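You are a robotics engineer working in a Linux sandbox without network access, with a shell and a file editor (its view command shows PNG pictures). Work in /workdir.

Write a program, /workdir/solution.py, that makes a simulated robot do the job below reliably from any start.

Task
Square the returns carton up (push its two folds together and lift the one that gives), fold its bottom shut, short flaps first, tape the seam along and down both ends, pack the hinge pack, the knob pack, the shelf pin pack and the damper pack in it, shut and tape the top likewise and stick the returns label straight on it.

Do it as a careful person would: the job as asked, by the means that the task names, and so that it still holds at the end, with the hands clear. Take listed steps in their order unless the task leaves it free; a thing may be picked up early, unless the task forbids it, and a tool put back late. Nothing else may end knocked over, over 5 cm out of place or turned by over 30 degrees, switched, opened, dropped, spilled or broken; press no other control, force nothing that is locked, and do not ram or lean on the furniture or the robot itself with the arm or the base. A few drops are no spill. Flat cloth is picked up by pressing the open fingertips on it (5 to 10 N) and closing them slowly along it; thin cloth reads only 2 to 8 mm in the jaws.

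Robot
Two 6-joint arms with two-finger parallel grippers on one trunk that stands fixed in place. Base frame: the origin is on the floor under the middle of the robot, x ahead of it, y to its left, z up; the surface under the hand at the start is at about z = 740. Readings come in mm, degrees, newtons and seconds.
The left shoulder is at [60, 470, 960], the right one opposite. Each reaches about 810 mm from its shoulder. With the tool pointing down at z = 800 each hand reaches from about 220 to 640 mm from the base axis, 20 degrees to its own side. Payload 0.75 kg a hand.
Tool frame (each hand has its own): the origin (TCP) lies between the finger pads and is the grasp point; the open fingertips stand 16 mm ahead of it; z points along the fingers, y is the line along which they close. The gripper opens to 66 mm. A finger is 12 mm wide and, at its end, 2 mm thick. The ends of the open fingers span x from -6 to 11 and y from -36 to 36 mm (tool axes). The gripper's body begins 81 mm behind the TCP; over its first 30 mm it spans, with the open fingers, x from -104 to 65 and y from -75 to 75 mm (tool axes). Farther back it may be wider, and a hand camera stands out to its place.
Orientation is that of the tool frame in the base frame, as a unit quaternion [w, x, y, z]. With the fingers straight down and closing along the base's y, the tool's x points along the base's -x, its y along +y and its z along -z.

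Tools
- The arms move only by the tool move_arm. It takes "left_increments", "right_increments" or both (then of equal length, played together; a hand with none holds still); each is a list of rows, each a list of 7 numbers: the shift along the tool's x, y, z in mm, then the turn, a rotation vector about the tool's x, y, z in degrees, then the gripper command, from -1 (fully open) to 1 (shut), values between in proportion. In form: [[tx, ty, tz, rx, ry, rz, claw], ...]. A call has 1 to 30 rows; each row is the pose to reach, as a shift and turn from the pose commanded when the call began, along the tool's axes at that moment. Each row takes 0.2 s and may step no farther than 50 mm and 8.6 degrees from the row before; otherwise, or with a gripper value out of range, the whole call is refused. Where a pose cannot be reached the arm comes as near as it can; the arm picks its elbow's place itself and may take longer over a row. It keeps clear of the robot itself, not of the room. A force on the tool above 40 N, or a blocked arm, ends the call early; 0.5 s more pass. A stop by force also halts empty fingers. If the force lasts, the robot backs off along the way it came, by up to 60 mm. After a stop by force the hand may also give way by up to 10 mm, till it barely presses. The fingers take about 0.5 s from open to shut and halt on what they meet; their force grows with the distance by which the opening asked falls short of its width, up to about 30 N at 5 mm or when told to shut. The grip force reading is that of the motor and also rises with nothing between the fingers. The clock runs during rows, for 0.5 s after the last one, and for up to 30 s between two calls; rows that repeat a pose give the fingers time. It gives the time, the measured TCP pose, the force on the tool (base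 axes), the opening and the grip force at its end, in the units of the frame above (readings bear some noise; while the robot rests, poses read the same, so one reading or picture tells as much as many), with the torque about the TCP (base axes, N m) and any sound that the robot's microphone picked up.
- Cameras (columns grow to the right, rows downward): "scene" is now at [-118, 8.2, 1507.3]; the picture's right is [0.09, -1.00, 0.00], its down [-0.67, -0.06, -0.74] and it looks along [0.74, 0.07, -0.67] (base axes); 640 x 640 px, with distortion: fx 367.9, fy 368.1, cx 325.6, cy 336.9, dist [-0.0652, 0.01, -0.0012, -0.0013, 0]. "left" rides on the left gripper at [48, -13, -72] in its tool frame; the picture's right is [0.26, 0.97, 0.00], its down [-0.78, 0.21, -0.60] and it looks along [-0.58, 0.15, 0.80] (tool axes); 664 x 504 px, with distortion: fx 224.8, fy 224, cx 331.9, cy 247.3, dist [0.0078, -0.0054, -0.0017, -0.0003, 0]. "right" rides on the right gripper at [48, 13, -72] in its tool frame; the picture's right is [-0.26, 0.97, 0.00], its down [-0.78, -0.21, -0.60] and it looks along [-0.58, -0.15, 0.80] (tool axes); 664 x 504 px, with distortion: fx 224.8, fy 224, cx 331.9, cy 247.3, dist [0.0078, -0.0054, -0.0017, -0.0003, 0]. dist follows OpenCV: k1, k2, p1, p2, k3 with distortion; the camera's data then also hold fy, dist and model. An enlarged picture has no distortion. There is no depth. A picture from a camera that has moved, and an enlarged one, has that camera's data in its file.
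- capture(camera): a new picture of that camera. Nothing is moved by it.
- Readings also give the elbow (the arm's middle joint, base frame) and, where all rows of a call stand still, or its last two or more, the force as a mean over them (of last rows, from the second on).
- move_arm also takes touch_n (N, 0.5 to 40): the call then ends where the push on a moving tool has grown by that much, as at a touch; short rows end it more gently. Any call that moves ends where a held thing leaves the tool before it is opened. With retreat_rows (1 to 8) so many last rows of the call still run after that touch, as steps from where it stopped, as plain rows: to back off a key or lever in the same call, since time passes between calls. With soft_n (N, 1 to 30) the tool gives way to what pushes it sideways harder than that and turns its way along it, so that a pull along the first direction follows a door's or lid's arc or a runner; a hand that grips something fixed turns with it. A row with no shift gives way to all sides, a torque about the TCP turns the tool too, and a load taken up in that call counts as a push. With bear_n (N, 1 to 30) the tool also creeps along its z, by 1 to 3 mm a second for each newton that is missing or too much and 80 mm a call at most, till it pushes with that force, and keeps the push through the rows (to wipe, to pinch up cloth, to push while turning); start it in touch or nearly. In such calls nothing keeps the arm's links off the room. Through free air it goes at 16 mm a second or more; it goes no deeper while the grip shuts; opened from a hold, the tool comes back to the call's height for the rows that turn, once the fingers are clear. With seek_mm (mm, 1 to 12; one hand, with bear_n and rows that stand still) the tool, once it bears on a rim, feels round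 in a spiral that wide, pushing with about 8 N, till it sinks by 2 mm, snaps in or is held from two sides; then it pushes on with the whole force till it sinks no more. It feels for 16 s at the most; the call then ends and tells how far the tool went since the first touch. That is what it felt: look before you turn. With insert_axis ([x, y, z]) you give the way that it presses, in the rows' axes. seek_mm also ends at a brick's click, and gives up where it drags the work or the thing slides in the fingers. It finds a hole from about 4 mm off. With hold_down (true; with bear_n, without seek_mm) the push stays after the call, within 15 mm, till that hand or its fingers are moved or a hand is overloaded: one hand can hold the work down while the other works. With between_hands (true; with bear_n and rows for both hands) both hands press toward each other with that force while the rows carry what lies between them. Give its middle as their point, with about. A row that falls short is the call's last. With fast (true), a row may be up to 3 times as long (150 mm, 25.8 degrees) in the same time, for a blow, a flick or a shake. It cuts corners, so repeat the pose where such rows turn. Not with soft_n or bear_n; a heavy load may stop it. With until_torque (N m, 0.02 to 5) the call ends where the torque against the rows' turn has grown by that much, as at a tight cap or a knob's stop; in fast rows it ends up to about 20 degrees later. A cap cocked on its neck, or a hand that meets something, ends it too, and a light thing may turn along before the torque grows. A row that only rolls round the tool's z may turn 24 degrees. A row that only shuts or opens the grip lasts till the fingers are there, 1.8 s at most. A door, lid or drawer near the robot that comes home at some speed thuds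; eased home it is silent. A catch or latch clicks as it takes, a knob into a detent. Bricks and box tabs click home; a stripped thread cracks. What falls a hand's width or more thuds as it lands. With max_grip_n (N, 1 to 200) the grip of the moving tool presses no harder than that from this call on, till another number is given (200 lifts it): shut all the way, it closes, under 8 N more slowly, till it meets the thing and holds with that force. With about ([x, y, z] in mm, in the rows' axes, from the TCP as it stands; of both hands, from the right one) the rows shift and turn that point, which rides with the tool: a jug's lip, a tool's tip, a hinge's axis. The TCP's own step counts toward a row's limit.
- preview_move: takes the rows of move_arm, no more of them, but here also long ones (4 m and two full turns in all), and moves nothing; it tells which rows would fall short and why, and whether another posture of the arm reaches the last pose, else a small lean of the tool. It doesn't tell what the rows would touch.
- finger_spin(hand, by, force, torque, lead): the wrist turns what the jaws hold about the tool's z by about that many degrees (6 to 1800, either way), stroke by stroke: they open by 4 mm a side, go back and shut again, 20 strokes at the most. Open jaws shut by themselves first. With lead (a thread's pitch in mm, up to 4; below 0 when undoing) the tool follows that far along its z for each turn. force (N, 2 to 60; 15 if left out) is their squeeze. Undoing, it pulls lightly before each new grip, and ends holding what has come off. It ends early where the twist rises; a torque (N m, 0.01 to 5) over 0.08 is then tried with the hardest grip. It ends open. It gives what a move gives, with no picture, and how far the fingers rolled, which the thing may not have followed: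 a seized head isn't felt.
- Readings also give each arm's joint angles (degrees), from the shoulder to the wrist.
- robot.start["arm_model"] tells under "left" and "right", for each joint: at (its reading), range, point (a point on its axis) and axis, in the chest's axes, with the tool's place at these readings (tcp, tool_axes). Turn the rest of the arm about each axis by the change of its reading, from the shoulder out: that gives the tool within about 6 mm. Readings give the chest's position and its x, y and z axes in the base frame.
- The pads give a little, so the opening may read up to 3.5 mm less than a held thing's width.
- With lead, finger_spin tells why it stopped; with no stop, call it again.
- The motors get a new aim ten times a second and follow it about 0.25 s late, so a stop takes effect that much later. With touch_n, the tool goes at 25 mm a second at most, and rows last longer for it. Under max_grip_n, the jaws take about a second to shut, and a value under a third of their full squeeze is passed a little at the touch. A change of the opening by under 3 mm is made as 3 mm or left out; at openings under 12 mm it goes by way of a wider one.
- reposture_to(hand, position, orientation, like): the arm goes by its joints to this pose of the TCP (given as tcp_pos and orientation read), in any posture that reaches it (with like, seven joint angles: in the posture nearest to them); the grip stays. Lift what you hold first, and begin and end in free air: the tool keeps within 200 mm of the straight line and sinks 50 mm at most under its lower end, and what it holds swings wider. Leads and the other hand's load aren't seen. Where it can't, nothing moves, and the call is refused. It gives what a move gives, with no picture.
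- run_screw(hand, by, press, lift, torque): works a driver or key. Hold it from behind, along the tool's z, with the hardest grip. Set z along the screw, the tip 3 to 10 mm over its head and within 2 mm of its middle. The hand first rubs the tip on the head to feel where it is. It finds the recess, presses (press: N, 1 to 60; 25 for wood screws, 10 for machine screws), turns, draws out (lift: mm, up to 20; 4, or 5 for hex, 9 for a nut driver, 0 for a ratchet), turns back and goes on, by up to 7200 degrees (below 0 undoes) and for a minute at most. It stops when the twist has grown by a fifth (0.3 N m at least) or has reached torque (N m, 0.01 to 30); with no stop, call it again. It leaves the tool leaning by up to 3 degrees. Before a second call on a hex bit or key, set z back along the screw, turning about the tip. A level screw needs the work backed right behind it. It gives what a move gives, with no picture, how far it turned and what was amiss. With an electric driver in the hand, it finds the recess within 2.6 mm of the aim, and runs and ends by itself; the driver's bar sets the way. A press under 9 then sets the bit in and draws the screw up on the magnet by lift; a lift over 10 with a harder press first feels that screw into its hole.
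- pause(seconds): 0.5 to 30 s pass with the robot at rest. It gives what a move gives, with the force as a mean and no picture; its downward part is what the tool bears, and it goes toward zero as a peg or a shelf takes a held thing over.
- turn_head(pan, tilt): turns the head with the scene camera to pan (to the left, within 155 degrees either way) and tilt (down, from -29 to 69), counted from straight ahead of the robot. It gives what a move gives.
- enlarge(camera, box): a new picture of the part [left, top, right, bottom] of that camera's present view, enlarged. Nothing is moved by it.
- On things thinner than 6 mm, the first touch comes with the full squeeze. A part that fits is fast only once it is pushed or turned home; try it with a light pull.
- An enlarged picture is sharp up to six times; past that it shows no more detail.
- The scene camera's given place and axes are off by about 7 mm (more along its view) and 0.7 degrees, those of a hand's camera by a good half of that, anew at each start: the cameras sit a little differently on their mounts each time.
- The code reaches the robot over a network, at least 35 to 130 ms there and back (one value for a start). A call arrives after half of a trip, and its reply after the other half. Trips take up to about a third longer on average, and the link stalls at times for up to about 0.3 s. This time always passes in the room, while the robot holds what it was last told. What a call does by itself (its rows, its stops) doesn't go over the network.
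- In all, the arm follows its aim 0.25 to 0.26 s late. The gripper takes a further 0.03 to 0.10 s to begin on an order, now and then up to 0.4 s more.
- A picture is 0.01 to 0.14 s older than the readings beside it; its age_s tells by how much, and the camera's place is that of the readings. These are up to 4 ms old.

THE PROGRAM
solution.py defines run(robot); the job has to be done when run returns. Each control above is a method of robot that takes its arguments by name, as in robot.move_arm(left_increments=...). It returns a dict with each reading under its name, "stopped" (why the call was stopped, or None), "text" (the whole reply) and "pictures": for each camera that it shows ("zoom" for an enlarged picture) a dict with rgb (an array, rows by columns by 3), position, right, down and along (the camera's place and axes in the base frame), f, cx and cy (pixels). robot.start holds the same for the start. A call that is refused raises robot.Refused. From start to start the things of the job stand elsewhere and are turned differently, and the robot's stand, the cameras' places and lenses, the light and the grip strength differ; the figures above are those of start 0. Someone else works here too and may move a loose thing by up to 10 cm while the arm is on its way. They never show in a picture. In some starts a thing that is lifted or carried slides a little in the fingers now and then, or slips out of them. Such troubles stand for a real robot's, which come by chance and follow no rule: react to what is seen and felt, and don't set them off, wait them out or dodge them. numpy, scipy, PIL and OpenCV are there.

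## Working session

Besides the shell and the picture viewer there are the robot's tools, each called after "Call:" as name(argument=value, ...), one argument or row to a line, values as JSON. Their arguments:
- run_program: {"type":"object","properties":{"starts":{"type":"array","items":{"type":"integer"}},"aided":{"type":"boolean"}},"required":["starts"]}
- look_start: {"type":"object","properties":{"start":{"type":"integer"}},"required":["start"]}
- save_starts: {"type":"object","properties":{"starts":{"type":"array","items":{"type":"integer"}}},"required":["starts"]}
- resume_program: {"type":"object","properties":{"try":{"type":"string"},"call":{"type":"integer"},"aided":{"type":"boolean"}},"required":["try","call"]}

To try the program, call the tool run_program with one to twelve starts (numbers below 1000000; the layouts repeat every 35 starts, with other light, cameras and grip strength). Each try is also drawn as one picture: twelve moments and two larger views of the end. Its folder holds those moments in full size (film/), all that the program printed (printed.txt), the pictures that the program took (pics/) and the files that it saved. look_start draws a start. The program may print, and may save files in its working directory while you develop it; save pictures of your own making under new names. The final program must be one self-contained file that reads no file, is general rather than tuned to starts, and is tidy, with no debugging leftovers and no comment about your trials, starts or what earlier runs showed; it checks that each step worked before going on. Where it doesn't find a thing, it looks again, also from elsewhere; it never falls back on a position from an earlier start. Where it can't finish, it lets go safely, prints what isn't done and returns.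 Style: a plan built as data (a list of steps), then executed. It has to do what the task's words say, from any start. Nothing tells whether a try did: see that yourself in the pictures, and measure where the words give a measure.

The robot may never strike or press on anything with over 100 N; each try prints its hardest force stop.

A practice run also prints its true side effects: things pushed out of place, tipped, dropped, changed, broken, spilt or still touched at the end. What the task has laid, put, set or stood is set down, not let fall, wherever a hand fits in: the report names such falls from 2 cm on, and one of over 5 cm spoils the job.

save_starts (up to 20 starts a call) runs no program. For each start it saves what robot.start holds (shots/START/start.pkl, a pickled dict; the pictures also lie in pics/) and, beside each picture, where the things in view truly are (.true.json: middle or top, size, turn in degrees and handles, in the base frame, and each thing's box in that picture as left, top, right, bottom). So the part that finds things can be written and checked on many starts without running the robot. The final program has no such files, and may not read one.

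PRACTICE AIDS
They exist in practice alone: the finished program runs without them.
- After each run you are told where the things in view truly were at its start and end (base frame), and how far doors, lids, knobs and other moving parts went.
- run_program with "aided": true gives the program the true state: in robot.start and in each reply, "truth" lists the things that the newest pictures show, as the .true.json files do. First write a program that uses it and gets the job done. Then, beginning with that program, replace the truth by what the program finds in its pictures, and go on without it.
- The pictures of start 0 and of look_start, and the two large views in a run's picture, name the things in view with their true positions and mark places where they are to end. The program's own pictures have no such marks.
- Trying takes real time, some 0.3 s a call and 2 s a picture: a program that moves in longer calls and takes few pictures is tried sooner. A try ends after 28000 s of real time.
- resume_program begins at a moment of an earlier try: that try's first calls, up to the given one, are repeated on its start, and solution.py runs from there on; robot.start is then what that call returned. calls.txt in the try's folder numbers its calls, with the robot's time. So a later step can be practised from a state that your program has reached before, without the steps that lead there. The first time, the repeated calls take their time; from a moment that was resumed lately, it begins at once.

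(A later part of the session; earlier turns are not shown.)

```bash
cd /workdir && cat build.py ed.py && diff -r old/prog_119 prog; cmp solution.py old/solution_119.py && echo same
```

```text
"""build.py            -> final solution
   build.py EXP [RUN:start:MARK[:UNTIL] ...] -> development solution"""
import sys,glob,base64,zlib,pickletools,os
src='\n\n'.join(open(f).read() for f in sorted(glob.glob('/workdir/prog/*.py')))
if len(sys.argv)>1:
    state=[]
    for a in sys.argv[2:]:
        r=a.split(':'); d=glob.glob(f'/workdir/runs/{int(r[0]):03d}_start{r[1]}')[0]
        raw=open(f'{d}/mark_{r[2]}.pkl','rb').read(); state.append((base64.b64encode(zlib.compress(raw)),int(r[3]) if len(r)>3 else 99))
        print('try',d.split('/')[-1],'call',next(a for o,a,_ in pickletools.genops(raw) if o.name.startswith('BININT')))
    src+=open('/workdir/dev/harness.py').read()+f'\nSTATE={state!r}\nUNTIL={os.environ.get("U",99)}\n'+''.join(open(f'/workdir/dev/{e}.py').read() for e in sys.argv[1].split('+'))
compile(src,'solution.py','exec')
open(os.environ.get('OUT','/workdir/solution.py'),'w').write(src)
def sub(f,a,b,n=1):
    import glob
    f=glob.glob(f'/workdir/prog/{f}*')[0] if not f.endswith('.py') else '/workdir/'+f
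    s=open(f).read(); assert a in s,(f,a); assert n!=1 or s.count(a)==1,('many',f,a); open(f,'w').write(s.replace(a,b))
def between(f,a,z,b):
    """replaces from a up to (not including) z"""
    import glob
    f=glob.glob(f'/workdir/prog/{f}*')[0] if not f.endswith('.py') else '/workdir/'+f
    s=open(f).read(); i=s.index(a); j=s.index(z,i+1) if z else len(s); open(f,'w').write(s[:i]+b+s[j:])
diff -r old/prog_119/30_things.py prog/30_things.py
20a21
> FREE_TAPE = [Pose((-42, 55, 0), turn(-58 * Z)) @ block((0, 0, 0), (80, 1, 48)), block((-10, 21, 0), (26, 10, 48))]
94,95c95,96
< def has_handle(view, gun):
<     return view.shows("red", gun @ [HANDLE_AT + (x, 0, 8) for x in range(-50, 51, 10)]).mean() > .5
---
> def has_handle(view, gun, share=.5):
>     return view.shows("red", gun @ [HANDLE_AT + (x, 0, 8) for x in range(-50, 51, 10)]).mean() > share
109a111,114
> STANDING_GUN = [  # how it knows a gun on its narrow side, whose plate may hide half of the roll
>     dict(LOOKS["tape gun"], shape=[GUN_SHAPE[0], GUN_SHAPE[1][GUN_SHAPE[1][:, 1] > hidden], *FREE_TAPE],
>          rest=placing(ROLL_AT, Z * (TABLE + 58), turn(90 * X) @ turn(6 * Z)), anchor=(-90, 75, 0),
>          sign=partial(has_handle, share=.25)) for hidden in (65, 0)]
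diff -r old/prog_119/80_tape.py prog/80_tape.py
22a23,67
> def find_standing_gun(job, *views):
>     for view in chain(views, job.views(GUN_SPACE, 640)):
>         for sure, looks in product((.8, .7, .6), STANDING_GUN):
>             gun = find_on_table(view, **looks, sure=sure)
>             if gun:
>                 return gun
>     raise Trouble("the tape gun is nowhere to be seen")
> 
> 
> def tipping(gun, choice):
>     """The right hand's way: over a standing gun, on to its roll, with it into the open, over, and clear again."""
>     flip, heading, tilt = choice
>     roll, side = gun @ ROLL_AT, turn(heading * Z) @ gun.R[:, 2]
>     shift = (GUN_SPACE + 60 * side - roll) * (1, 1, 0) + 5 * Z
>     grasp = placing(GRIP_POINT, roll + 32 * Z, axes(-Z, y=flip * gun.R[:, 2]))
>     turns = [grasp.swung(share * heading * Z, roll) + shift for share in (0, .5, 1)]
>     tilts = [turns[-1].swung(share * tilt * np.cross(side, Z), GUN_SPACE + 31 * side) for share in (.3, .65, 1)]
>     return [grasp + 90 * Z, grasp, *turns, *tilts, tilts[-1] @ Pose(-70 * Z)]
> 
> 
> def lay_gun_flat(job):
>     """Takes a gun that has come to stand on its narrow side by the roll, and lays it on its plate again."""
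>     rig, gun = job.rig, find_standing_gun(job)
>     choices = in_order(lambda flip, heading, tilt: abs(heading) - 20 * tilt, (1, -1), range(-180, 181, 30), (70, 55))
>     for _ in range(4):
>         way = tipping(gun, roomiest(rig, choices, partial(tipping, gun))[0])
>         if norm(way[0].p - rig.right.target.p) < 12:
>             break
>         rig.travel("right", way[0], way[1:], opening=OPEN)
>         gun = find_standing_gun(job, rig.look("right"))
>     else:
>         raise Trouble("the tape gun is not where it seems to be")
>     rig.travel("right", way[0], way[1:], opening=OPEN)
>     for height in (22, 11, 0):
>         rig.move(speed=60, dwell=1, right=way[1] + height * Z)
>         if rig.right.pose.p[2] - rig.right.target.p[2] > 7:
>             raise Trouble("the fingers have come down on the tape gun")
>     rig.grip(right=0)
>     if rig.width("right") < 40:
>         raise Trouble("the right hand has missed the tape gun's roll")
>     rig.move(speed=80, right=way[2:-1])
>     rig.grip(right=OPEN)
>     rig.move(speed=40, right=way[-1])
> 
> 
28c73,77
<         gun = job.find("tape gun")
---
>         try:
>             gun = job.find("tape gun")
>         except Trouble:
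>             lay_gun_flat(job)
>             continue
same
```

```bash
cd /workdir && cat prog/80_tape.py
```

```text
# ---------------------------------------------------------------------- tape

GRIP_POINT = vec(3, 0, 4)  # where the gun's handle lies between the pads
GUN_SPACE = vec(460, -620, TABLE)  # with its roll about here, the right hand can grip the gun however it is turned


def gun_hold(lean):
    """The tool's pose in the gun's frame, leaning back along the handle."""
    return placing(GRIP_POINT, (-182, HANDLE_AT[1], -8), leaning(lean) @ turn(180 * Z))


def roomiest(rig, choices, way):
    """The first choice with which the right hand's way to the gun is clear, or else the clearest; and its room."""
    rooms = [min(rig.room_for("right", way(choice), ["table", "tape gun"], 44), 10) for choice in choices]
    return choices[np.argmax(rooms)], max(rooms)


def best_hold(rig, gun):
    """The hold by which the gun is best lifted from this pose, and the room that it leaves."""
    return roomiest(rig, [gun_hold(lean) for lean in (28, 36, 44, 20)], lambda hold: [gun @ hold + 120 * Z, gun @ hold])


def find_standing_gun(job, *views):
    for view in chain(views, job.views(GUN_SPACE, 640)):
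        for sure, looks in product((.8, .7, .6), STANDING_GUN):
            gun = find_on_table(view, **looks, sure=sure)
            if gun:
                return gun
    raise Trouble("the tape gun is nowhere to be seen")


def tipping(gun, choice):
    """The right hand's way: over a standing gun, on to its roll, with it into the open, over, and clear again."""
    flip, heading, tilt = choice
    roll, side = gun @ ROLL_AT, turn(heading * Z) @ gun.R[:, 2]
    shift = (GUN_SPACE + 60 * side - roll) * (1, 1, 0) + 5 * Z
    grasp = placing(GRIP_POINT, roll + 32 * Z, axes(-Z, y=flip * gun.R[:, 2]))
    turns = [grasp.swung(share * heading * Z, roll) + shift for share in (0, .5, 1)]
    tilts = [turns[-1].swung(share * tilt * np.cross(side, Z), GUN_SPACE + 31 * side) for share in (.3, .65, 1)]
    return [grasp + 90 * Z, grasp, *turns, *tilts, tilts[-1] @ Pose(-70 * Z)]


def lay_gun_flat(job):
    """Takes a gun that has come to stand on its narrow side by the roll, and lays it on its plate again."""
    rig, gun = job.rig, find_standing_gun(job)
    choices = in_order(lambda flip, heading, tilt: abs(heading) - 20 * tilt, (1, -1), range(-180, 181, 30), (70, 55))
    for _ in range(4):
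        way = tipping(gun, roomiest(rig, choices, partial(tipping, gun))[0])
        if norm(way[0].p - rig.right.target.p) < 12:
            break
        rig.travel("right", way[0], way[1:], opening=OPEN)
        gun = find_standing_gun(job, rig.look("right"))
    else:
        raise Trouble("the tape gun is not where it seems to be")
    rig.travel("right", way[0], way[1:], opening=OPEN)
    for height in (22, 11, 0):
        rig.move(speed=60, dwell=1, right=way[1] + height * Z)
        if rig.right.pose.p[2] - rig.right.target.p[2] > 7:
            raise Trouble("the fingers have come down on the tape gun")
    rig.grip(right=0)
    if rig.width("right") < 40:
        raise Trouble("the right hand has missed the tape gun's roll")
    rig.move(speed=80, right=way[2:-1])
    rig.grip(right=OPEN)
    rig.move(speed=40, right=way[-1])


def free_gun(job):
    """Finds the gun; where its handle cannot be gripped, the fingertips first slide it into the open by its roll."""
    rig = job.rig
    for _ in range(4):
        rig.travel("right", REST)
        try:
            gun = job.find("tape gun")
        except Trouble:
            lay_gun_flat(job)
            continue
        if best_hold(rig, gun)[1] > 3:
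            return gun
        top = gun @ (ROLL_AT + 24 * Z)
        shift, heading = (GUN_SPACE - top) * (1, 1, 0), angle_of(*(top - rig.right.shoulder)[:2])
        touches = [placing(TIP, top, turn((heading + aside) * Z) @ leaning(lean))
                   for lean in (0, 15, -15, 25, 35, 45, 50) for aside in (0, 35, -35)]
        ways = [(touch, touch + shift * min(length / norm(shift), 1)) for length in (120, 50) for touch in touches]
        drag(rig, 44, 9, right=roomiest(rig, ways, lambda way: [way[0] + 50 * Z, *way, way[1] + 60 * Z])[0])
    raise Trouble("the tape gun's handle cannot be got at")


def see_gun(job):
    """Finds the gun on the table, at last from right over its handle; gives the hold by which it can be taken."""
    rig, gun = job.rig, free_gun(job)
    for _ in range(3):
        hold = best_hold(rig, gun)[0]
        rig.travel("right", gun @ hold + 80 * Z, [gun @ hold], opening=44)
        above, expected = rig.right.target, gun
        gun = job.find("tape gun", rig.look("right"))
        if apart(gun, expected) < 30 and apart(rig.right.target, above) < 1:
            return hold
    raise Trouble("the tape gun is not where it seems to be")


def take_gun(job):
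    """Lifts the gun by its handle, lets it settle in the fingers and sees how it then lies there."""
    rig, hold = job.rig, see_gun(job)
    grasp, job.gun_home = job.places["tape gun"] @ hold, job.gun_home or job.places["tape gun"]
    rig.move(speed=80, dwell=1, right=[grasp + 60 * Z, grasp])
    rig.grip(right=0)
    if abs(rig.width("right") - HANDLE[1]) > 6:
        raise Trouble("the right hand has missed the tape gun's handle")
    job.note_held("right", "tape gun", hold)
    rig.move(speed=80, dwell=3, right=grasp + 120 * Z)
    rig.grip(15, right=0)
    rig.call("pause", seconds=1)
    rig.grip(right=0)
    see_gun_in_hand(job)


def see_gun_in_hand(job):
    """Finds how the gun lies in the fingers, where its weight turns it."""
    rig, hold = job.rig, gun_hold(48)
    views = [rig.look(at=rig.right.pose @ hold.inverse @ ROLL_AT, span=450), rig.look("right")]

    def sights(change):
        gun = rig.right.pose @ hold.nudged(change).inverse
        return [(view, moved(gun, shape), colour) for view in views
                for shape, colour in ((GUN_SHAPE, "warm"), (GUN_REDS, "red"))]

    change, edges, _ = fit_outlines(sights, (6, 1, 5, 1.5, 12, 4), (40, 24, 12, 6, 3))
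    if edges < 50:
        raise Trouble("the tape gun does not lie in the hand as it should")
    job.note_held("right", "tape gun", hold.nudged(change))


def put_gun_back(job):
    """Lays the gun down where it was taken from, the last of the way by feel: it may have slid in the fingers."""
    rig, home = job.rig, job.gun_home
    pose = home @ (gun_hold(35) - 8 * X)  # the gun slides forward as it lies down
    rig.travel("right", pose + 110 * Z, [pose])
    rig.move(speed=60, right=pose + 27 * Z)
    job.note_empty("right")
    for height in range(24, -1, -3):
        rig.move(speed=60, right=pose + height * Z)
        if rig.right.pose.p[2] - rig.right.target.p[2] > 2.5:
            break
    rig.move(right=rig.right.pose)
    rig.grip(right=44)
    job.note("tape gun", home)
    rig.move(right=pose + 90 * Z)


def roller(job, x, z, tilt, force=0 * X, y=0, pry=0):
    """The right hand with the gun's roller at a place on the carton.

    The long handle pries the jaws open and so turns in them; the hand makes up for it by the angle `pry`.
    """
    pose, hold = job.carton.pose, job.held["right"][1]
    tool = pose @ Pose((x, y, z), axes(-Y, x=cos(tilt) * X - sin(tilt) * Z)) @ hold
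    way = np.sign(np.cross(hold.inverse.p, force @ pose.R.T @ tool.R)[2])
    return Press(tool @ Pose(R=turn(way * pry * Z)), pose.R @ force, hold.inverse.p)


def stroke(job, places, force, y=0, pressing=False):
    """Rolls tape on through places (x, z, tilt), and once more if it is not heard to come off the roll.

    Gives the angle by which the gun has pried.
    """
    rig, clear, pry = job.rig, np.r_[-12 * unit(force)[::2], 0], 0
    silent = set(range(1, len(places)))
    for again in range(3):
        if again:
            rig.move(speed=70, right=[roller(job, *places[-1]), roller(job, *places[-1] + clear)])
        if again or not pressing:
            rig.move(speed=70, right=roller(job, *places[0] + clear))
            see_gun_in_hand(job)
            width = rig.width("right")
            rig.move(speed=40, right=[roller(job, *places[0] + clear, y=y), roller(job, *places[0], y=y)])
            rig.move(speed=40, right=roller(job, *places[0], force, y))
            pry = 9.5 * np.sqrt(np.clip(rig.width("right") - width - .25, 0, 2)) + 2 * again * bool(force[0])
        for k in range(1, len(places)):
            if force[2]:
                nose = job.held["right"][1].inverse.p
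                places[:, 1] += .6 * np.clip((rig.right.pose @ nose - rig.right.target @ nose)[2], -8, 8)
            rig.heard = ""
            rig.move(speed=40, right=roller(job, *places[k], force, y, pry))
            silent -= {k} if "rip" in rig.heard else set()
        if not silent:
            break
    return pry


def run_gun(job):
    """Rolls the tape up the far end, along the seam and down the near end, while the left hand holds the flaps."""
    rig, pose = job.rig, job.carton.pose
    end, top, tail = END + ROLLER, TOP + ROLLER, 7 if job.packed else -2
    on_seam = pose @ placing(TIP, (-76, 0, TOP), leaning(38))
    beside = pose @ placing(TIP, (-40, 60, TOP), axes((.5, -.87, -1.05), x=Z))
    rig.travel("left", on_seam + 75 * Z, [on_seam], opening=OPEN)
    job.check_carton()
    rig.move(speed=60, dwell=1, left=Press(on_seam, -16 * Z))
    if (pose.inverse @ rig.left.pose @ TIP)[2] > TOP + 10:
        raise Trouble("the flaps do not go flat")
    job.note_carton(job.carton.but(upper=90))

    rig.travel("right", roller(job, end + 35, 30, 98), [roller(job, 0, top, 75), roller(job, -end, 0, 38)])
    rig.move(left=Press(on_seam, pose.R @ (2, 0, -20)))
    stroke(job, vec((end, tail, 110), (end, 42, 106)), -7 * X, -3)
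    rig.move(speed=60, right=[roller(job, end + 6, 44, 104), roller(job, end + 6, top + 12, 94)],
             left=Press(on_seam, -18 * Z))
    stroke(job, np.linspace((114, top, 80), (34, top, 78), 3), -9 * Z, 3)

    rig.move(speed=80, left=[on_seam, on_seam + pose.R @ (-20, 0, 50)])
    rig.travel("left", beside + 50 * Z, [beside], opening=0)
    rig.move(speed=60, left=[beside, Press(beside, -18 * Z)])
    level = (pose.inverse @ rig.right.target @ job.held["right"][1].inverse).p[2]
    stroke(job, np.linspace((34, level, 78), (-116, level, 66), 4), -9 * Z, 3, pressing=True)
    rig.move(speed=60, right=[roller(job, -116, level + 8, 62), roller(job, -end - 12, level + 8, 40)],
             left=Press(beside, pose.R @ (-2, 0, -18)))
    pry = stroke(job, vec((-end, 33, 24), (-end, tail, 27)), 7 * X, 2)

    rig.heard = ""
    for tilt in (40, 46, 51, 56, 61):  # tips the blade into the tape
        if "snap" not in rig.heard:
            rig.move(speed=50, right=roller(job, -END - max(ROLLER, 29 * sin(tilt - 24.4)), tail, tilt, 6 * X, 2, pry))
    rig.move(speed=50, right=roller(job, -end - 10, tail, 50), left=Press(beside, -18 * Z))
    rig.move(speed=80, right=[roller(job, -end - 45, 10, 56), roller(job, -end - 45, 60, 60, y=-170)])
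    rig.move(left=[beside, beside + pose.R @ (0, 40, 60)])


def bare_part(job):
    """The part of the seam or of its ends that the tape doesn't cover, if any."""
    rig, pose = job.rig, job.see_carton().pose
    tails = {end: [(end * END, y, z) for z in range(22, 48, 5) for y in (-7, 7)] for end in ENDS.values()}
    near = rig.last_view
    rig.travel("right", pose @ Pose((190, -30, 60), axes((-.2, .3, -1), x=X)), opening=44)
    parts = (("seam", near, SEAM), ("near end", near, tails[-1]), ("far end", rig.look("right"), tails[1]))
    return next((part for part, view, points in parts if view.shows("tape", pose @ points).mean() < .85), None)


def tape(job):
    """Tapes the seam along and down both ends, and leaves the gun in its place."""
    if not job.again or bare_part(job):
        take_gun(job)
        if (job.held["right"][1] @ GRIP_POINT)[2] > 1:  # it has slid toward the fingertips
            put_gun_back(job)
            take_gun(job)
        job.see_carton()
        run_gun(job)
        put_gun_back(job)
        part = bare_part(job)
        if part:
            raise Trouble(f"the tape does not cover the {part}")
    for _ in range(3):
        see_gun(job)
        if apart(job.places["tape gun"] @ Pose(ROLL_AT), job.gun_home @ Pose(ROLL_AT)) < 35:
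            return
        take_gun(job)
        put_gun_back(job)
    raise Trouble("the tape gun does not stay in its place")


# --------------------------------------------------------------------- label

def laying(label, hold):
    """The hand that holds a label: over the place where it goes, at that place, and clear of it again."""
    return [label @ (hold + shift) for shift in ((28, 0, 85), (0, 0, 0), (-110, 0, 45))]


def dabbing(label, pitch):
    """Open fingertips that press a label down at its far end, in its middle and at its near end."""
    def at(x, height, force):
        return Press(label @ placing(TIP, (x, 0, height), from_end(1, pitch, 180)), -force * Z)

    dab = [(15, 0), (2, 0), (0, 12), (2, 0), (15, 0)]
    return [at(40, 40, 0), *(at(x, *step) for x in (40, 0, -40) for step in dab), at(-40, 50, 0)]


def label_ways(job):
    """The ways to stick the label on: a hand, its hold and poses at the feeder; the goal; the other hand, its poses."""
    rig, source = job.rig, job.places["label"]
    for hand, skew, pitch, side in product(HANDS, (0, 20), (27, 33, 40), (1, -1)):
        end = ENDS[hand]
        R = turn(skew * end * Z) @ axes((cos(pitch), 0, -sin(pitch)), x=side * end * Y)
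        hold = placing((3, 0, 9), -48 * X, R)
        way = [source @ (hold + shift) for shift in ((-35, 0, 15), (-20, 0, 0), (0, 0, 0), (-100, 0, 50))]
        for flap in (FAR, NEAR) if rig.room_for(hand, way, ["label"], 34) > 6 else ():
            goal = job.carton.pose @ Pose((0, 42 * flap, TOP), turn((90 + 90 * end) * Z))
            if rig.room_for(hand, laying(goal, hold), ["carton"], 0) > 6:
                for dabs in (dabbing(goal, pitch) for pitch in (72, 58, 44, 30)):
                    if rig.room_for(other_hand(hand), dabs, ["carton", *PACKS], 44) > 6:
                        yield hand, hold, way, goal, other_hand(hand), dabs


def make_way_for_label(job):
    """Moves the carton, if need be, so that a hand gets at both the label and the carton's top."""
    def will_do(pose):
        job.note_carton(carton.but(pose=pose))
        way = next(label_ways(job), None)
        job.note_carton(carton)
        return way is not None

    for _ in range(4):
        carton = job.see_carton()
        if will_do(carton.pose):
            return
        touch = placing(TIP, carton.pose.p + TOP * Z, leaning(0))
        for x, y in in_order(np.hypot, range(-60, 61, 30), range(-200, 41, 40)):
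            shift, pose = vec(x, y, 0), carton.pose + (x, y, 0)
            if (gap_to(others_than(job, "carton"), np.vstack(carton.but(pose=pose).shape)) > 30
                    and all(will_do(pose + off) for off in (0 * X, 12 * X, -12 * X, 12 * Y, -12 * Y))):
                drag(job.rig, OPEN, 13, right=(touch, touch + shift))
                job.note_carton(carton.but(pose=pose))
                break
        else:
            shove(job, "bench")
    raise Trouble("no hand can bring the label to the carton")


def see_label(job, near):
    """The label's pose, if it is seen about there; fingers may hide much of it."""
    view = job.rig.look(at=near.p, span=330)
    change, edges, _ = fit_outlines(lambda x: [(view, moved(near.slid(x), LABEL_SHAPE), "white")],
                                    (15, 15, 10), (40, 20, 8, 3))
    pose = near.slid(change)
    white = view.shows("white", pose @ [(x, y, 0) for x in range(10, 51, 10) for y in range(-30, 31, 10)])
    return pose if edges > 25 and white.mean() > .25 else None


def peel_label(job):
    """Draws the label off its feeder."""
    rig = job.rig
    rig.rest()
    source = job.find("label")
    make_way_for_label(job)
    hand, hold, way, *job.label_goal = next(label_ways(job))
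    rig.travel(other_hand(hand), REST)
    rig.travel(hand, way[0], way[1:], opening=34)
    seen = see_label(job, source)
    if apart(seen, source) > 12 if seen else not job.again:
        raise Trouble("the label feeder has been moved")
    rig.move(speed=40, **{hand: way[1:3]})
    rig.grip(**{hand: 0})
    job.note_held(hand, "label", hold)
    rig.move(speed=35, **{hand: way[3]})


def pin_label(job):
    """Presses the free hand's fingertips on the label's far end."""
    _, hand, dabs = job.label_goal
    job.rig.travel(hand, dabs[0], dabs[1:], opening=44)
    job.rig.move(speed=50, **{hand: dabs[1:4]})


def lay_label(job):
    """Lays the label on a long flap, far end first, and lets it go once the other hand has pinned it."""
    rig = job.rig
    if not job.held:
        if job.label_goal and see_label(job, job.label_goal[0]):
            return
        peel_label(job)
    (hand, (_, hold)), = job.held.items()
    goal = job.label_goal[0]
    over, *onward = laying(goal, hold)
    rig.travel(hand, over, onward)
    rig.move(speed=60, **{hand: goal @ hold + 10 * Z})
    seen = see_label(job, goal + 2 * Z)
    job.note_empty(hand)
    if not seen:
        raise Trouble("the label is not in the fingers")
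    hold = seen.inverse @ (goal + 2 * Z) @ hold
    rig.move(speed=40, **{hand: [goal @ hold + 10 * Z, goal @ hold + 4 * Z]})
    pin_label(job)
    rig.grip(**{hand: 10})
    rig.move(speed=30, **{hand: goal @ (hold + (-30, 0, 10))})
    rig.move(**{hand: laying(goal, hold)[-1]})


def press_label(job):
    """Presses the label on from its far end to its near end, and sees that it lies straight."""
    rig, (goal, hand, dabs) = job.rig, job.label_goal
    if not rig.arms[hand].effort.any():
        pin_label(job)
    for part in (dabs[4:9], dabs[9:14], dabs[14:]):
        rig.move(speed=70, dwell=1, **{hand: part})
    rig.travel(hand, REST)
    rig.rest()
    seen = see_label(job, goal)
    carton = job.carton.fitted([rig.look(at=job.carton.pose.p, span=640)])
    if not seen or abs(wrap(seen.yaw - carton.pose.yaw, 180)) > 6:
        raise Trouble("the label does not lie straight on the carton")
```

```bash
cd /workdir && cat prog/20_vision.py prog/50_job.py; wc -l prog/*.py
```

```text
# -------------------------------------------------------------------- vision

COLOURS = {  # hue from, hue to, saturation from, saturation to; after white balance
    "card": (24, 38, .23, .6), "tape": (22, 35, .57, 1), "brown": (20, 38, .23, 1), "warm": (-12, 36, .36, 1),
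    "yellow": (37, 50, .4, 1), "red": (-12, 14, .36, 1), "green": (115, 150, .22, 1), "blue": (205, 226, .32, 1),
}


class View:
    """A picture with its camera.  Shapes are lists of convex solids, each an array of corners."""

    def __init__(self, picture, balance=None):
        frame = np.column_stack([picture["right"], picture["down"], picture["along"]])
        self.told = self.pose = Pose(picture["position"], Rotation.from_matrix(frame).as_matrix())
        self.lens = np.array([[picture["f"], 0, picture["cx"]],
                              [0, picture.get("fy", picture["f"]), picture["cy"]], [0, 0, 1]])
        self.distortion = np.array(picture.get("dist", np.zeros(5)), float)
        self.rgb = picture["rgb"]
        self.balance = self.grey() if balance is None else balance
        even = cv2.GaussianBlur((self.rgb / self.balance / 255).astype(np.float32), (0, 0), .7)
        self.hue, self.saturation, self.value = cv2.split(cv2.cvtColor(even, cv2.COLOR_RGB2HSV))
        self.masks = {}

    def grey(self):
        """The camera's colour cast, from the many grey pixels."""
        pixels = self.rgb.reshape(-1, 3)[::7].astype(float)
        level = pixels.mean(1)
        plain = (level > 60) & (pixels.max(1) < 250) & (np.ptp(pixels, axis=1) < .3 * level)
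        return np.median(pixels[plain] / level[plain, None], axis=0) if plain.sum() > 100 else np.ones(3)

    def mask(self, colour):
        """From 0 to 1 for each pixel: how far it has this colour."""
        if colour not in self.masks:
            if colour == "dark":
                found = (self.value < .27) & (self.saturation < .3) | (self.value < .1)
            elif colour == "white":
                table = self.pixels([(x, y, TABLE) for x in range(280, 620, 15) for y in range(-600, 330, 15)])
                value = self.sample(self.value * (self.saturation < .15), table)
                found = (self.saturation < .2) & (self.value > 1.2 * np.median(np.r_[value[value > .28], .5]))
                found = binary_fill_holes(found)
            else:
                first, last, pale, deep = COLOURS[colour]
                found = (((self.hue - first) % 360 < last - first) & (self.value > .1)
                         & (self.saturation > pale) & (self.saturation <= deep))
            self.masks[colour] = cv2.GaussianBlur(found.astype(np.float32), (0, 0), .8)
        return self.masks[colour]

    def pixels(self, points):
        seen = (np.asarray(points, float) - self.pose.p) @ self.pose.R
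        depth = np.maximum(seen[..., 2], 5)
        x, y = seen[..., 0] / depth, seen[..., 1] / depth
        k1, k2, p1, p2, _ = self.distortion
        r2 = np.minimum(x * x + y * y, 3.5)
        gain = 1 + k1 * r2 + k2 * r2 ** 2
        bent = np.stack([x * gain + 2 * p1 * x * y + p2 * (r2 + 2 * x * x),
                         y * gain + p1 * (r2 + 2 * y * y) + 2 * p2 * x * y], -1)
        return bent * self.lens.diagonal()[:2] + self.lens[:2, 2]

    def on_level(self, pixels, z):
        """Where the rays through these pixels meet the level z."""
        flat = cv2.undistortPoints(np.asarray(pixels, float).reshape(-1, 1, 2), self.lens, self.distortion)[:, 0]
        rays = np.column_stack([flat, np.ones(len(flat))]) @ self.pose.R.T
        return self.pose.p + rays * (z - self.pose.p[2]) / np.minimum(rays[:, 2:], -1e-3)

    @staticmethod
    def sample(image, pixels, outside=0.0):
        grid = np.clip(pixels, -1e4, 1e4).astype(np.float32).reshape(-1, pixels.shape[-2], 2)
        values = cv2.remap(image, grid[..., 0], grid[..., 1], cv2.INTER_LINEAR, borderValue=outside)
        return values.reshape(pixels.shape[:-1])

    def silhouette(self, shape):
        image = np.zeros(self.value.shape, np.uint8)
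        for solid in shape:
            corners = np.round(np.clip(self.pixels(solid), -5000, 5000) * 8).astype(np.int32)
            cv2.fillConvexPoly(image, cv2.convexHull(corners), 1, shift=3)
        return image > 0

    def outline(self, shape, step):
        """Points on a shape's outline: (the two corners they lie between, share, pixel, outward normal)."""
        corners = np.vstack(shape)
        at, depth = self.pixels(corners), (corners - self.pose.p) @ self.pose.R[:, 2]
        hulls, rows, first = [], [], 0
        for owner, solid in enumerate(shape):
            hull = first + cv2.convexHull(at[first:first + len(solid)].astype(np.float32), returnPoints=False).ravel()
            hulls.append(hull)
            first += len(solid)
            for a, b in zip(hull, np.roll(hull, -1)):
                count = min(int(norm(at[a] - at[b]) / step + .5), 60) if depth[hull].min() > 15 else 0
                rows += [(a, b, owner, (k + .5) / count) for k in range(count)]
        rows = np.array(rows).reshape(-1, 4)
        ends, owners, share = rows[:, :2].astype(int), rows[:, 2], rows[:, 3:]
        pixel = self.pixels(corners[ends[:, 0]] * (1 - share) + corners[ends[:, 1]] * share)
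        edge = at[ends[:, 1]] - at[ends[:, 0]]
        normal = edge[:, ::-1] * (1, -1) / norm(edge)[:, None]
        free = np.all((pixel > 3) & (pixel < np.array(self.value.shape[::-1]) - 4), axis=1)
        slot = 7 * self.lens[0, 0] / depth[ends].mean(1)[:, None]
        for owner, hull in enumerate(hulls):
            side = np.roll(at[hull], -1, 0) - at[hull]
            for beyond in (.5, slot):
                ray = (pixel + normal * beyond)[:, None] - at[hull]
                free &= (owners == owner) | np.any(ray[..., 0] * side[:, 1] >= ray[..., 1] * side[:, 0], axis=1)
        return ends[free], share[free], pixel[free], normal[free]

    def match(self, shape, colour, reach, step=6):
        """A shape's outline points, moved to the nearest edge of the colour; hidden ones are left out."""
        ends, share, pixel, normal = self.outline(shape, step)
        if not len(pixel):
            return ends, share, pixel, normal
        offsets = np.arange(-reach - 3, reach + 4.)
        line = pixel[:, None] + normal[:, None] * offsets[:, None]
        inside = self.sample(self.mask(colour), line)
        hidden = self.sample(self.mask("dark"), line + 4 * normal[:, None], 1.0)
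        edge = (inside[:, 1:-6] > .5) & (inside[:, 3:-4] >= .5) & (inside[:, 4:-3] < .5) & (inside[:, 7:] < .5)
        row, column = np.arange(len(pixel)), np.argmin(np.where(edge, np.abs(offsets[3:-4] + .5), 1e9), axis=1)
        good = edge[row, column] & ((hidden[row, column + 3] < .3) | (colour == "white"))
        before, after = inside[row, column + 3], inside[row, column + 4]
        offset = offsets[column + 3] + (before - .5) / np.maximum(before - after, 1e-3)
        return ends[good], share[good], (pixel + normal * offset[:, None])[good], normal[good]

    def misfit(self, shape, match):
        """Distances in pixels between a shape's outline and the edges matched to it."""
        ends, share, pixel, normal = match
        corners = np.vstack(shape)
        return ((self.pixels(corners[ends[:, 0]] * (1 - share) + corners[ends[:, 1]] * share) - pixel) * normal).sum(1)

    def agreement(self, shape, colour):
        """From 0 to 1: how well a shape covers the patch of its colour, as far as the arms don't hide it."""
        inside = self.silhouette(shape)
        reach = int(np.sqrt(inside.sum()) / 4) + 1
        around = (cv2.dilate(inside.astype(np.uint8), np.ones((reach, reach))) > 0) & (self.mask("dark") < .5)
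        seen = self.mask(colour) > .5
        return (inside & seen).sum() / max(((inside | seen) & around).sum(), inside.sum() / 2, 1)

    def shows(self, colour, points):
        """For each point, whether the picture has this colour there."""
        return self.sample(self.mask(colour), self.pixels(points)) > .5

    def blobs(self, colour, convex=False):
        """Patches of a colour with their holes filled, the largest first."""
        found = cv2.morphologyEx((self.mask(colour) > .5).astype(np.uint8), cv2.MORPH_CLOSE, np.ones((3, 3)))
        outlines = cv2.findContours(found, cv2.RETR_EXTERNAL, cv2.CHAIN_APPROX_SIMPLE)[0]
        outlines = sorted(map(cv2.convexHull, outlines) if convex else outlines, key=cv2.contourArea, reverse=True)
        return [cv2.drawContours(np.zeros_like(found), [outline], 0, 1, -1) > 0
                for outline in outlines[:12] if cv2.contourArea(outline) > 60]


def fit_outlines(sights, spread, reaches=(16, 10, 6, 3), start=None):
    """Finds the numbers x for which the shapes lie on the edges that the pictures show.

    sights(x) lists (view, shape, colour) and may also move the views' cameras;
    spread tells how far from 0 each number is expected to be.
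    Gives x, the number of edge points that fit, and how uncertain each number is.
    """
    spread = np.asarray(spread, float)
    x = np.zeros(len(spread)) if start is None else start
    for reach in reaches:
        matches = [view.match(shape, colour, reach) for view, shape, colour in sights(x)]
        scale = reach / 3

        def errors(trial):
            gaps = [view.misfit(shape, match) for (view, shape, _), match in zip(sights(trial), matches)]
            gaps = np.concatenate(gaps) / scale
            return np.r_[np.sign(gaps) * np.sqrt(np.log1p(gaps ** 2)), trial / spread]

        result = least_squares(errors, x, x_scale=spread, max_nfev=6, method="trf")
        x = result.x
    doubt = np.sqrt(np.linalg.inv(result.jac.T @ result.jac).diagonal())
    return x, int(np.sum(np.abs(result.fun[:-len(x)]) < 1)), doubt


def moved(pose, shape):
    return [pose @ solid for solid in shape]


def find_on_table(view, shape, colour, rest, yaws, seed=None, anchor=(0, 0, 0), sign=None, last=None, sure=.6):
    """The pose of a thing that lies as `rest` does, but anywhere on the table; None if it isn't seen.

    Each patch of the colour `seed` is tried as the place of the thing's point `anchor`.
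    sign(view, pose) has to hold for the pose that is found.  `last` is where the thing was last seen;
    anywhere else, shape and patch have to overlap by the share `sure`.
    """
    def refined(guess, wide):
        return guess.slid(fit_outlines(lambda x: [(view, moved(guess.slid(x), shape), colour)], (40, 40, 30),
                                       (wide, wide, wide // 2, 4, 3))[0])

    def has_sign(pose):
        return not sign or sign(view, pose)

    if last:
        pose = refined(last, 30)
        if view.agreement(moved(pose, shape), colour) > .86 and has_sign(pose):
            return pose
        last = pose if apart(pose, last, 180) < 35 else last
    dark, best = view.mask("dark") > .5, (.6, None)
    patches = view.blobs(colour, convex=len(shape) == 1)
    for blob in view.blobs(seed) if seed else patches:
        place = view.on_level(np.argwhere(blob).mean(0)[::-1], (rest @ anchor)[2])[0]
        if not (100 < place[0] < 800 and -900 < place[1] < 700):
            continue
        guesses = [placing(anchor, place, turn(yaw * Z) @ rest.R) for yaw in yaws] + [last] * bool(last)
        shadows = [view.silhouette(moved(guess, shape)) for guess in guesses]
        if not .15 < blob.sum() / max(shadows[0].sum(), 1) < 2.5:
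            continue

        def overlap(shadow):
            seen = np.any([blob] + [p for p in patches if (p & shadow).sum() > .5 * p.sum()], axis=0)
            return (shadow & seen).sum() / ((shadow | seen).sum() - .7 * (shadow & dark & ~seen).sum())

        fits = [overlap(shadow) + .1 * has_sign(guess) for guess, shadow in zip(guesses, shadows)]
        pose = refined(guesses[np.argmax(fits)], int(np.clip(np.sqrt(blob.sum()) / 5, 6, 40)))
        score = overlap(view.silhouette(moved(pose, shape)))
        if score > best[0] and (score > sure or last and apart(pose, last, 180) < 15) and has_sign(pose):
            best = score, pose
    return best[1]
# ------------------------------------------------------------ knowing things

TABLE_PARTS = [(vec(430, 130, TABLE), 760), (vec(430, -380, TABLE), 900)]  # middle, span
OUTLOOKS = {  # postures from which a hand's camera sees the table, with the joints well apart
    "left": [(68, 1, 126, -100, 17, -79), (59, 6, 91, -4, 60, -129), (29, 37, 71, 52, 76, -127),
             (-6, -6, 146, 64, 73, -140), (12, -6, 140, 76, 44, -69), (-15, -28, 141, 73, 77, 149)],
    "right": [(-40, -28, 124, 53, 80, 140), (6, 16, 94, 25, 77, -14), (-41, -9, 130, 43, 91, -119),
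              (65, 7, 80, -18, 92, -123), (41, -30, 158, -74, 24, -15), (34, 24, 75, -5, 97, -13)],
}


class Job:
    """The robot and what is known of the things on the table."""

    def __init__(self, robot):
        self.rig = Rig(robot)
        self.carton = None
        self.places = {}  # the poses of the other things
        self.held = {}  # for a hand: the thing in it, and the tool's pose in that thing's frame
        self.parked = set()  # the packs that have been put aside
        self.packed = {}  # the poses of the packs in the carton, in its frame
        self.pile_heights = {}  # how high each of them is
        self.label_goal = None  # where the label goes, and the hand and the poses that press it on
        self.gun_home = None  # where the tape gun was first taken from
        self.spots = {}  # where the carton is worked on
        self.again = False  # whether the present step has been tried before

    def note(self, name, pose):
        self.places[name] = pose
        self.rig.obstacles[name] = [(pose @ Pose(middle), size) for middle, size in BULKS[name]]
        return pose

    def note_carton(self, carton):
        self.carton, self.rig.obstacles["carton"] = carton, carton.plates
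        for name, pose in self.packed.items():
            self.note(name, carton.pose @ pose)
        return carton

    def note_held(self, hand, name, hold):
        arm, (weight, middle, balls) = self.rig.arms[hand], LOADS[name]
        self.held[hand] = name, hold
        arm.load, arm.carried = (weight, hold.inverse @ middle), np.c_[hold.inverse @ balls[:, :3], balls[:, 3]]
        if name != "label":
            self.rig.obstacles.pop(name, None)

    def note_empty(self, hand):
        self.held.pop(hand, None)
        self.rig.arms[hand].load, self.rig.arms[hand].carried = None, NOTHING

    def views(self, near, span):
        """Views, made as they are asked for: of a place, with the arms out of the way, and from the hands."""
        rig = self.rig
        yield rig.look(at=near, span=span)
        rig.rest()
        for middle, width in [(near, 1.3 * span)] + TABLE_PARTS:
            yield rig.look(at=middle, span=width)
        for hand in sorted(set(HANDS) - set(self.held)):
            for posture in OUTLOOKS[hand]:
                rig.travel(hand, vec(*posture))
                yield rig.look(hand)
            rig.travel(hand, REST)

    def find(self, name, *views):
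        """Finds a thing in the given views, or else in new ones; a doubtful sight counts only in the later ones."""
        near = self.places[name] @ BULKS[name][0][0] if name in self.places else TABLE_PARTS[0][0]
        for k, view in enumerate(chain(views, self.views(near, 520))):
            pose = find_on_table(view, **LOOKS[name], last=self.places.get(name), sure=.8 - .025 * k)
            if pose:
                return self.note(name, pose)
        raise Trouble(f"the {name} is nowhere to be seen")

    def see_carton(self, *guesses, views=(), hands=()):
        """Finds the carton, which is expected to be much like one of the guesses; the hands' cameras can help."""
        guesses = guesses or (self.carton,)
        for view in chain(views, self.views(guesses[0].pose.p, 640)):
            def score(carton):
                return view.agreement(carton.shape, "brown")

            best = max((guess.fitted([view]) for guess in guesses), key=score)
            if score(best) < .92:
                elsewhere = filter(None, (guess.sought(view) for guess in guesses))
                best = max([best] + [guess.fitted([view]) for guess in elsewhere], key=score)
            if score(best) > (.75 if self.label_goal else .85):  # the label covers some of it
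                return self.note_carton(best.fitted([view, *map(self.rig.look, hands)]))
        raise Trouble("the carton is not to be seen as it should be")

    def check_carton(self):
        """Makes sure that the carton is still where it was last seen."""
        if self.rig.look(at=self.carton.pose.p, span=640).agreement(self.carton.shape, "brown") < .75:
            raise Trouble("the carton has been moved")


def survey(job):
    """Finds all things, and with them what the arms' readings and the cameras' places are off by."""
    rig = job.rig
    for hand in HANDS:
        rig.relax(hand)
    rig.move(speed=250, opening=OPEN, left=REST, right=REST)
    rig.call("turn_head", pan=-10, tilt=52)
    rig.obstacles["leaflet"] = leaflet_in(rig.look())

    def find_all():
        views = [rig.look(at=middle, span=span) for middle, span in TABLE_PARTS]
        carton = job.see_carton(job.carton or Carton(Pose(TABLE_PARTS[1][0], LYING), FLAT), views=views[::-1])
        return views, [carton.pose] + [job.find(name, *views[::1 if name != "tape gun" else -1]) for name in LOOKS]

    before, shots = find_all()[1], []
    for hand, arm in rig.arms.items():
        for posture in OUTLOOKS[hand]:
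            rig.travel(hand, vec(*posture))
            shots.append((rig.look(hand), arm, arm.joints))
        rig.travel(hand, REST)
    views, after = find_all()
    if max(apart(one, other, 180) for one, other in zip(before, after)) > 12:
        raise Trouble("something was moved while the hands were looking")
    calibrate(job, views, shots)
    choose_spots(job)


def choose_spots(job):
    """Lays out the work so that both hands reach it and it keeps off the label feeder and the tape gun."""
    def room(x, y):
        rim = [(dx, dy) for dx in range(0, 166, 15) for dy in range(0, 127, 14)]
        left = np.array([(x + dx, y + dy, LABEL_LEVEL) for dx, dy in rim + [(48, 245)]])  # the carton and the left hand
        right = np.array([(x + dx, y - 320, GUN_LEVEL) for dx in range(-140, 141, 20)])
        gap = min(gap_to(job.rig.obstacles["label"], left), gap_to(job.rig.obstacles["tape gun"], right))
        return min(gap, 25) + x / 20 - abs(y + 150) / 40

    ahead = min((job.places["label"] @ LABEL_SHAPE[0])[:, 0].min() - 108, 385)
    turning = max(((x, y) for x in (385, 370, 355) for y in range(-110, x - 556, -10)), key=lambda spot: room(*spot))
    for name, (x, y, yaw) in dict(bench=(ahead, (ahead - 450) / 2, -90), turning=(*turning, -90),
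                                  taping=(max(ahead + 15, 370), -138, -36)).items():
        job.spots[name] = Pose((x, y, 0), turn(yaw * Z))


def leaflet_in(view):
    """A box that covers the leaflet, which stands behind the work."""
    for front in range(620, 900, 10):
        if view.shows("white", [(front, y, TABLE) for y in range(-650, -150, 10)]).mean() > .2:
            return [(Pose((front + 105, -300, TABLE + 150)), (200, 760, 300))]
    return []


def calibrate(job, views, shots):
    """Fits the errors of the scene camera, the arms and their cameras, so that all pictures show the same things."""
    rig, flat = job.rig, Carton(job.carton.pose, FLAT)
    marks = {name: (job.places[name], LOOKS[name]["shape"], LOOKS[name]["colour"]) for name in [*PACKS, "tape gun"]}
    marks["carton"] = flat.pose, moved(flat.pose.inverse, flat.shape), "card"
    mounts = {arm.name: arm.nominal(joints).inverse @ view.told for view, arm, joints in shots}

    def split(x):
        return x[:6], dict(zip(HANDS, x[6:42].reshape(2, 18))), dict(zip(marks, x[42:].reshape(-1, 3)))

    def sights(x):
        head, errors, slides = split(x)
        shapes = [(moved(pose.slid(slides[name]), shape), colour) for name, (pose, shape, colour) in marks.items()]
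        seen = []
        for view in views:
            view.pose = view.told.nudged(head)
            seen += [(view, *mark) for mark in shapes]
        for view, arm, joints in shots:
            tool = arm.pose_at(joints, errors[arm.name][:12])
            view.pose = tool @ mounts[arm.name].nudged(errors[arm.name][12:])
            seen += [(view, *mark) for mark in shapes] + [(view, moved(tool, [FINGER, FINGER * (1, -1, 1)]), "dark")]
        return seen

    arm_spread = np.r_[.6, .6, .6, 2.5, 1.5, 1.5, 3, 3, 2, .25, .25, .4, 3.5, 3.5, 3.5, .4, .4, .4]
    spread = np.r_[5, 5, 9, .6, .6, .6, arm_spread, arm_spread, np.tile((25, 25, 5), len(marks))]
    x, edges, _ = fit_outlines(sights, spread, (30, 16, 8, 4, 3))
    if edges < 600:
        raise Trouble("the hands' pictures do not fit those of the scene camera")
    rig.head_error, errors, slides = split(x)
    for hand, arm in rig.arms.items():
        arm.error, arm.camera = errors[hand][:12], mounts[hand].nudged(errors[hand][12:])
    sights(x)
    job.see_carton(flat.but(pose=flat.pose.slid(slides["carton"])), views=views[::-1])
    for name in LOOKS:
        job.find(name, *views[::1 if name != "tape gun" else -1])
   150 prog/00_geometry.py
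   164 prog/10_arm.py
   214 prog/20_vision.py
   132 prog/30_things.py
   262 prog/40_rig.py
   178 prog/50_job.py
   267 prog/60_carry.py
   334 prog/70_carton.py
   389 prog/80_tape.py
   100 prog/90_plan.py
  2190 total
```

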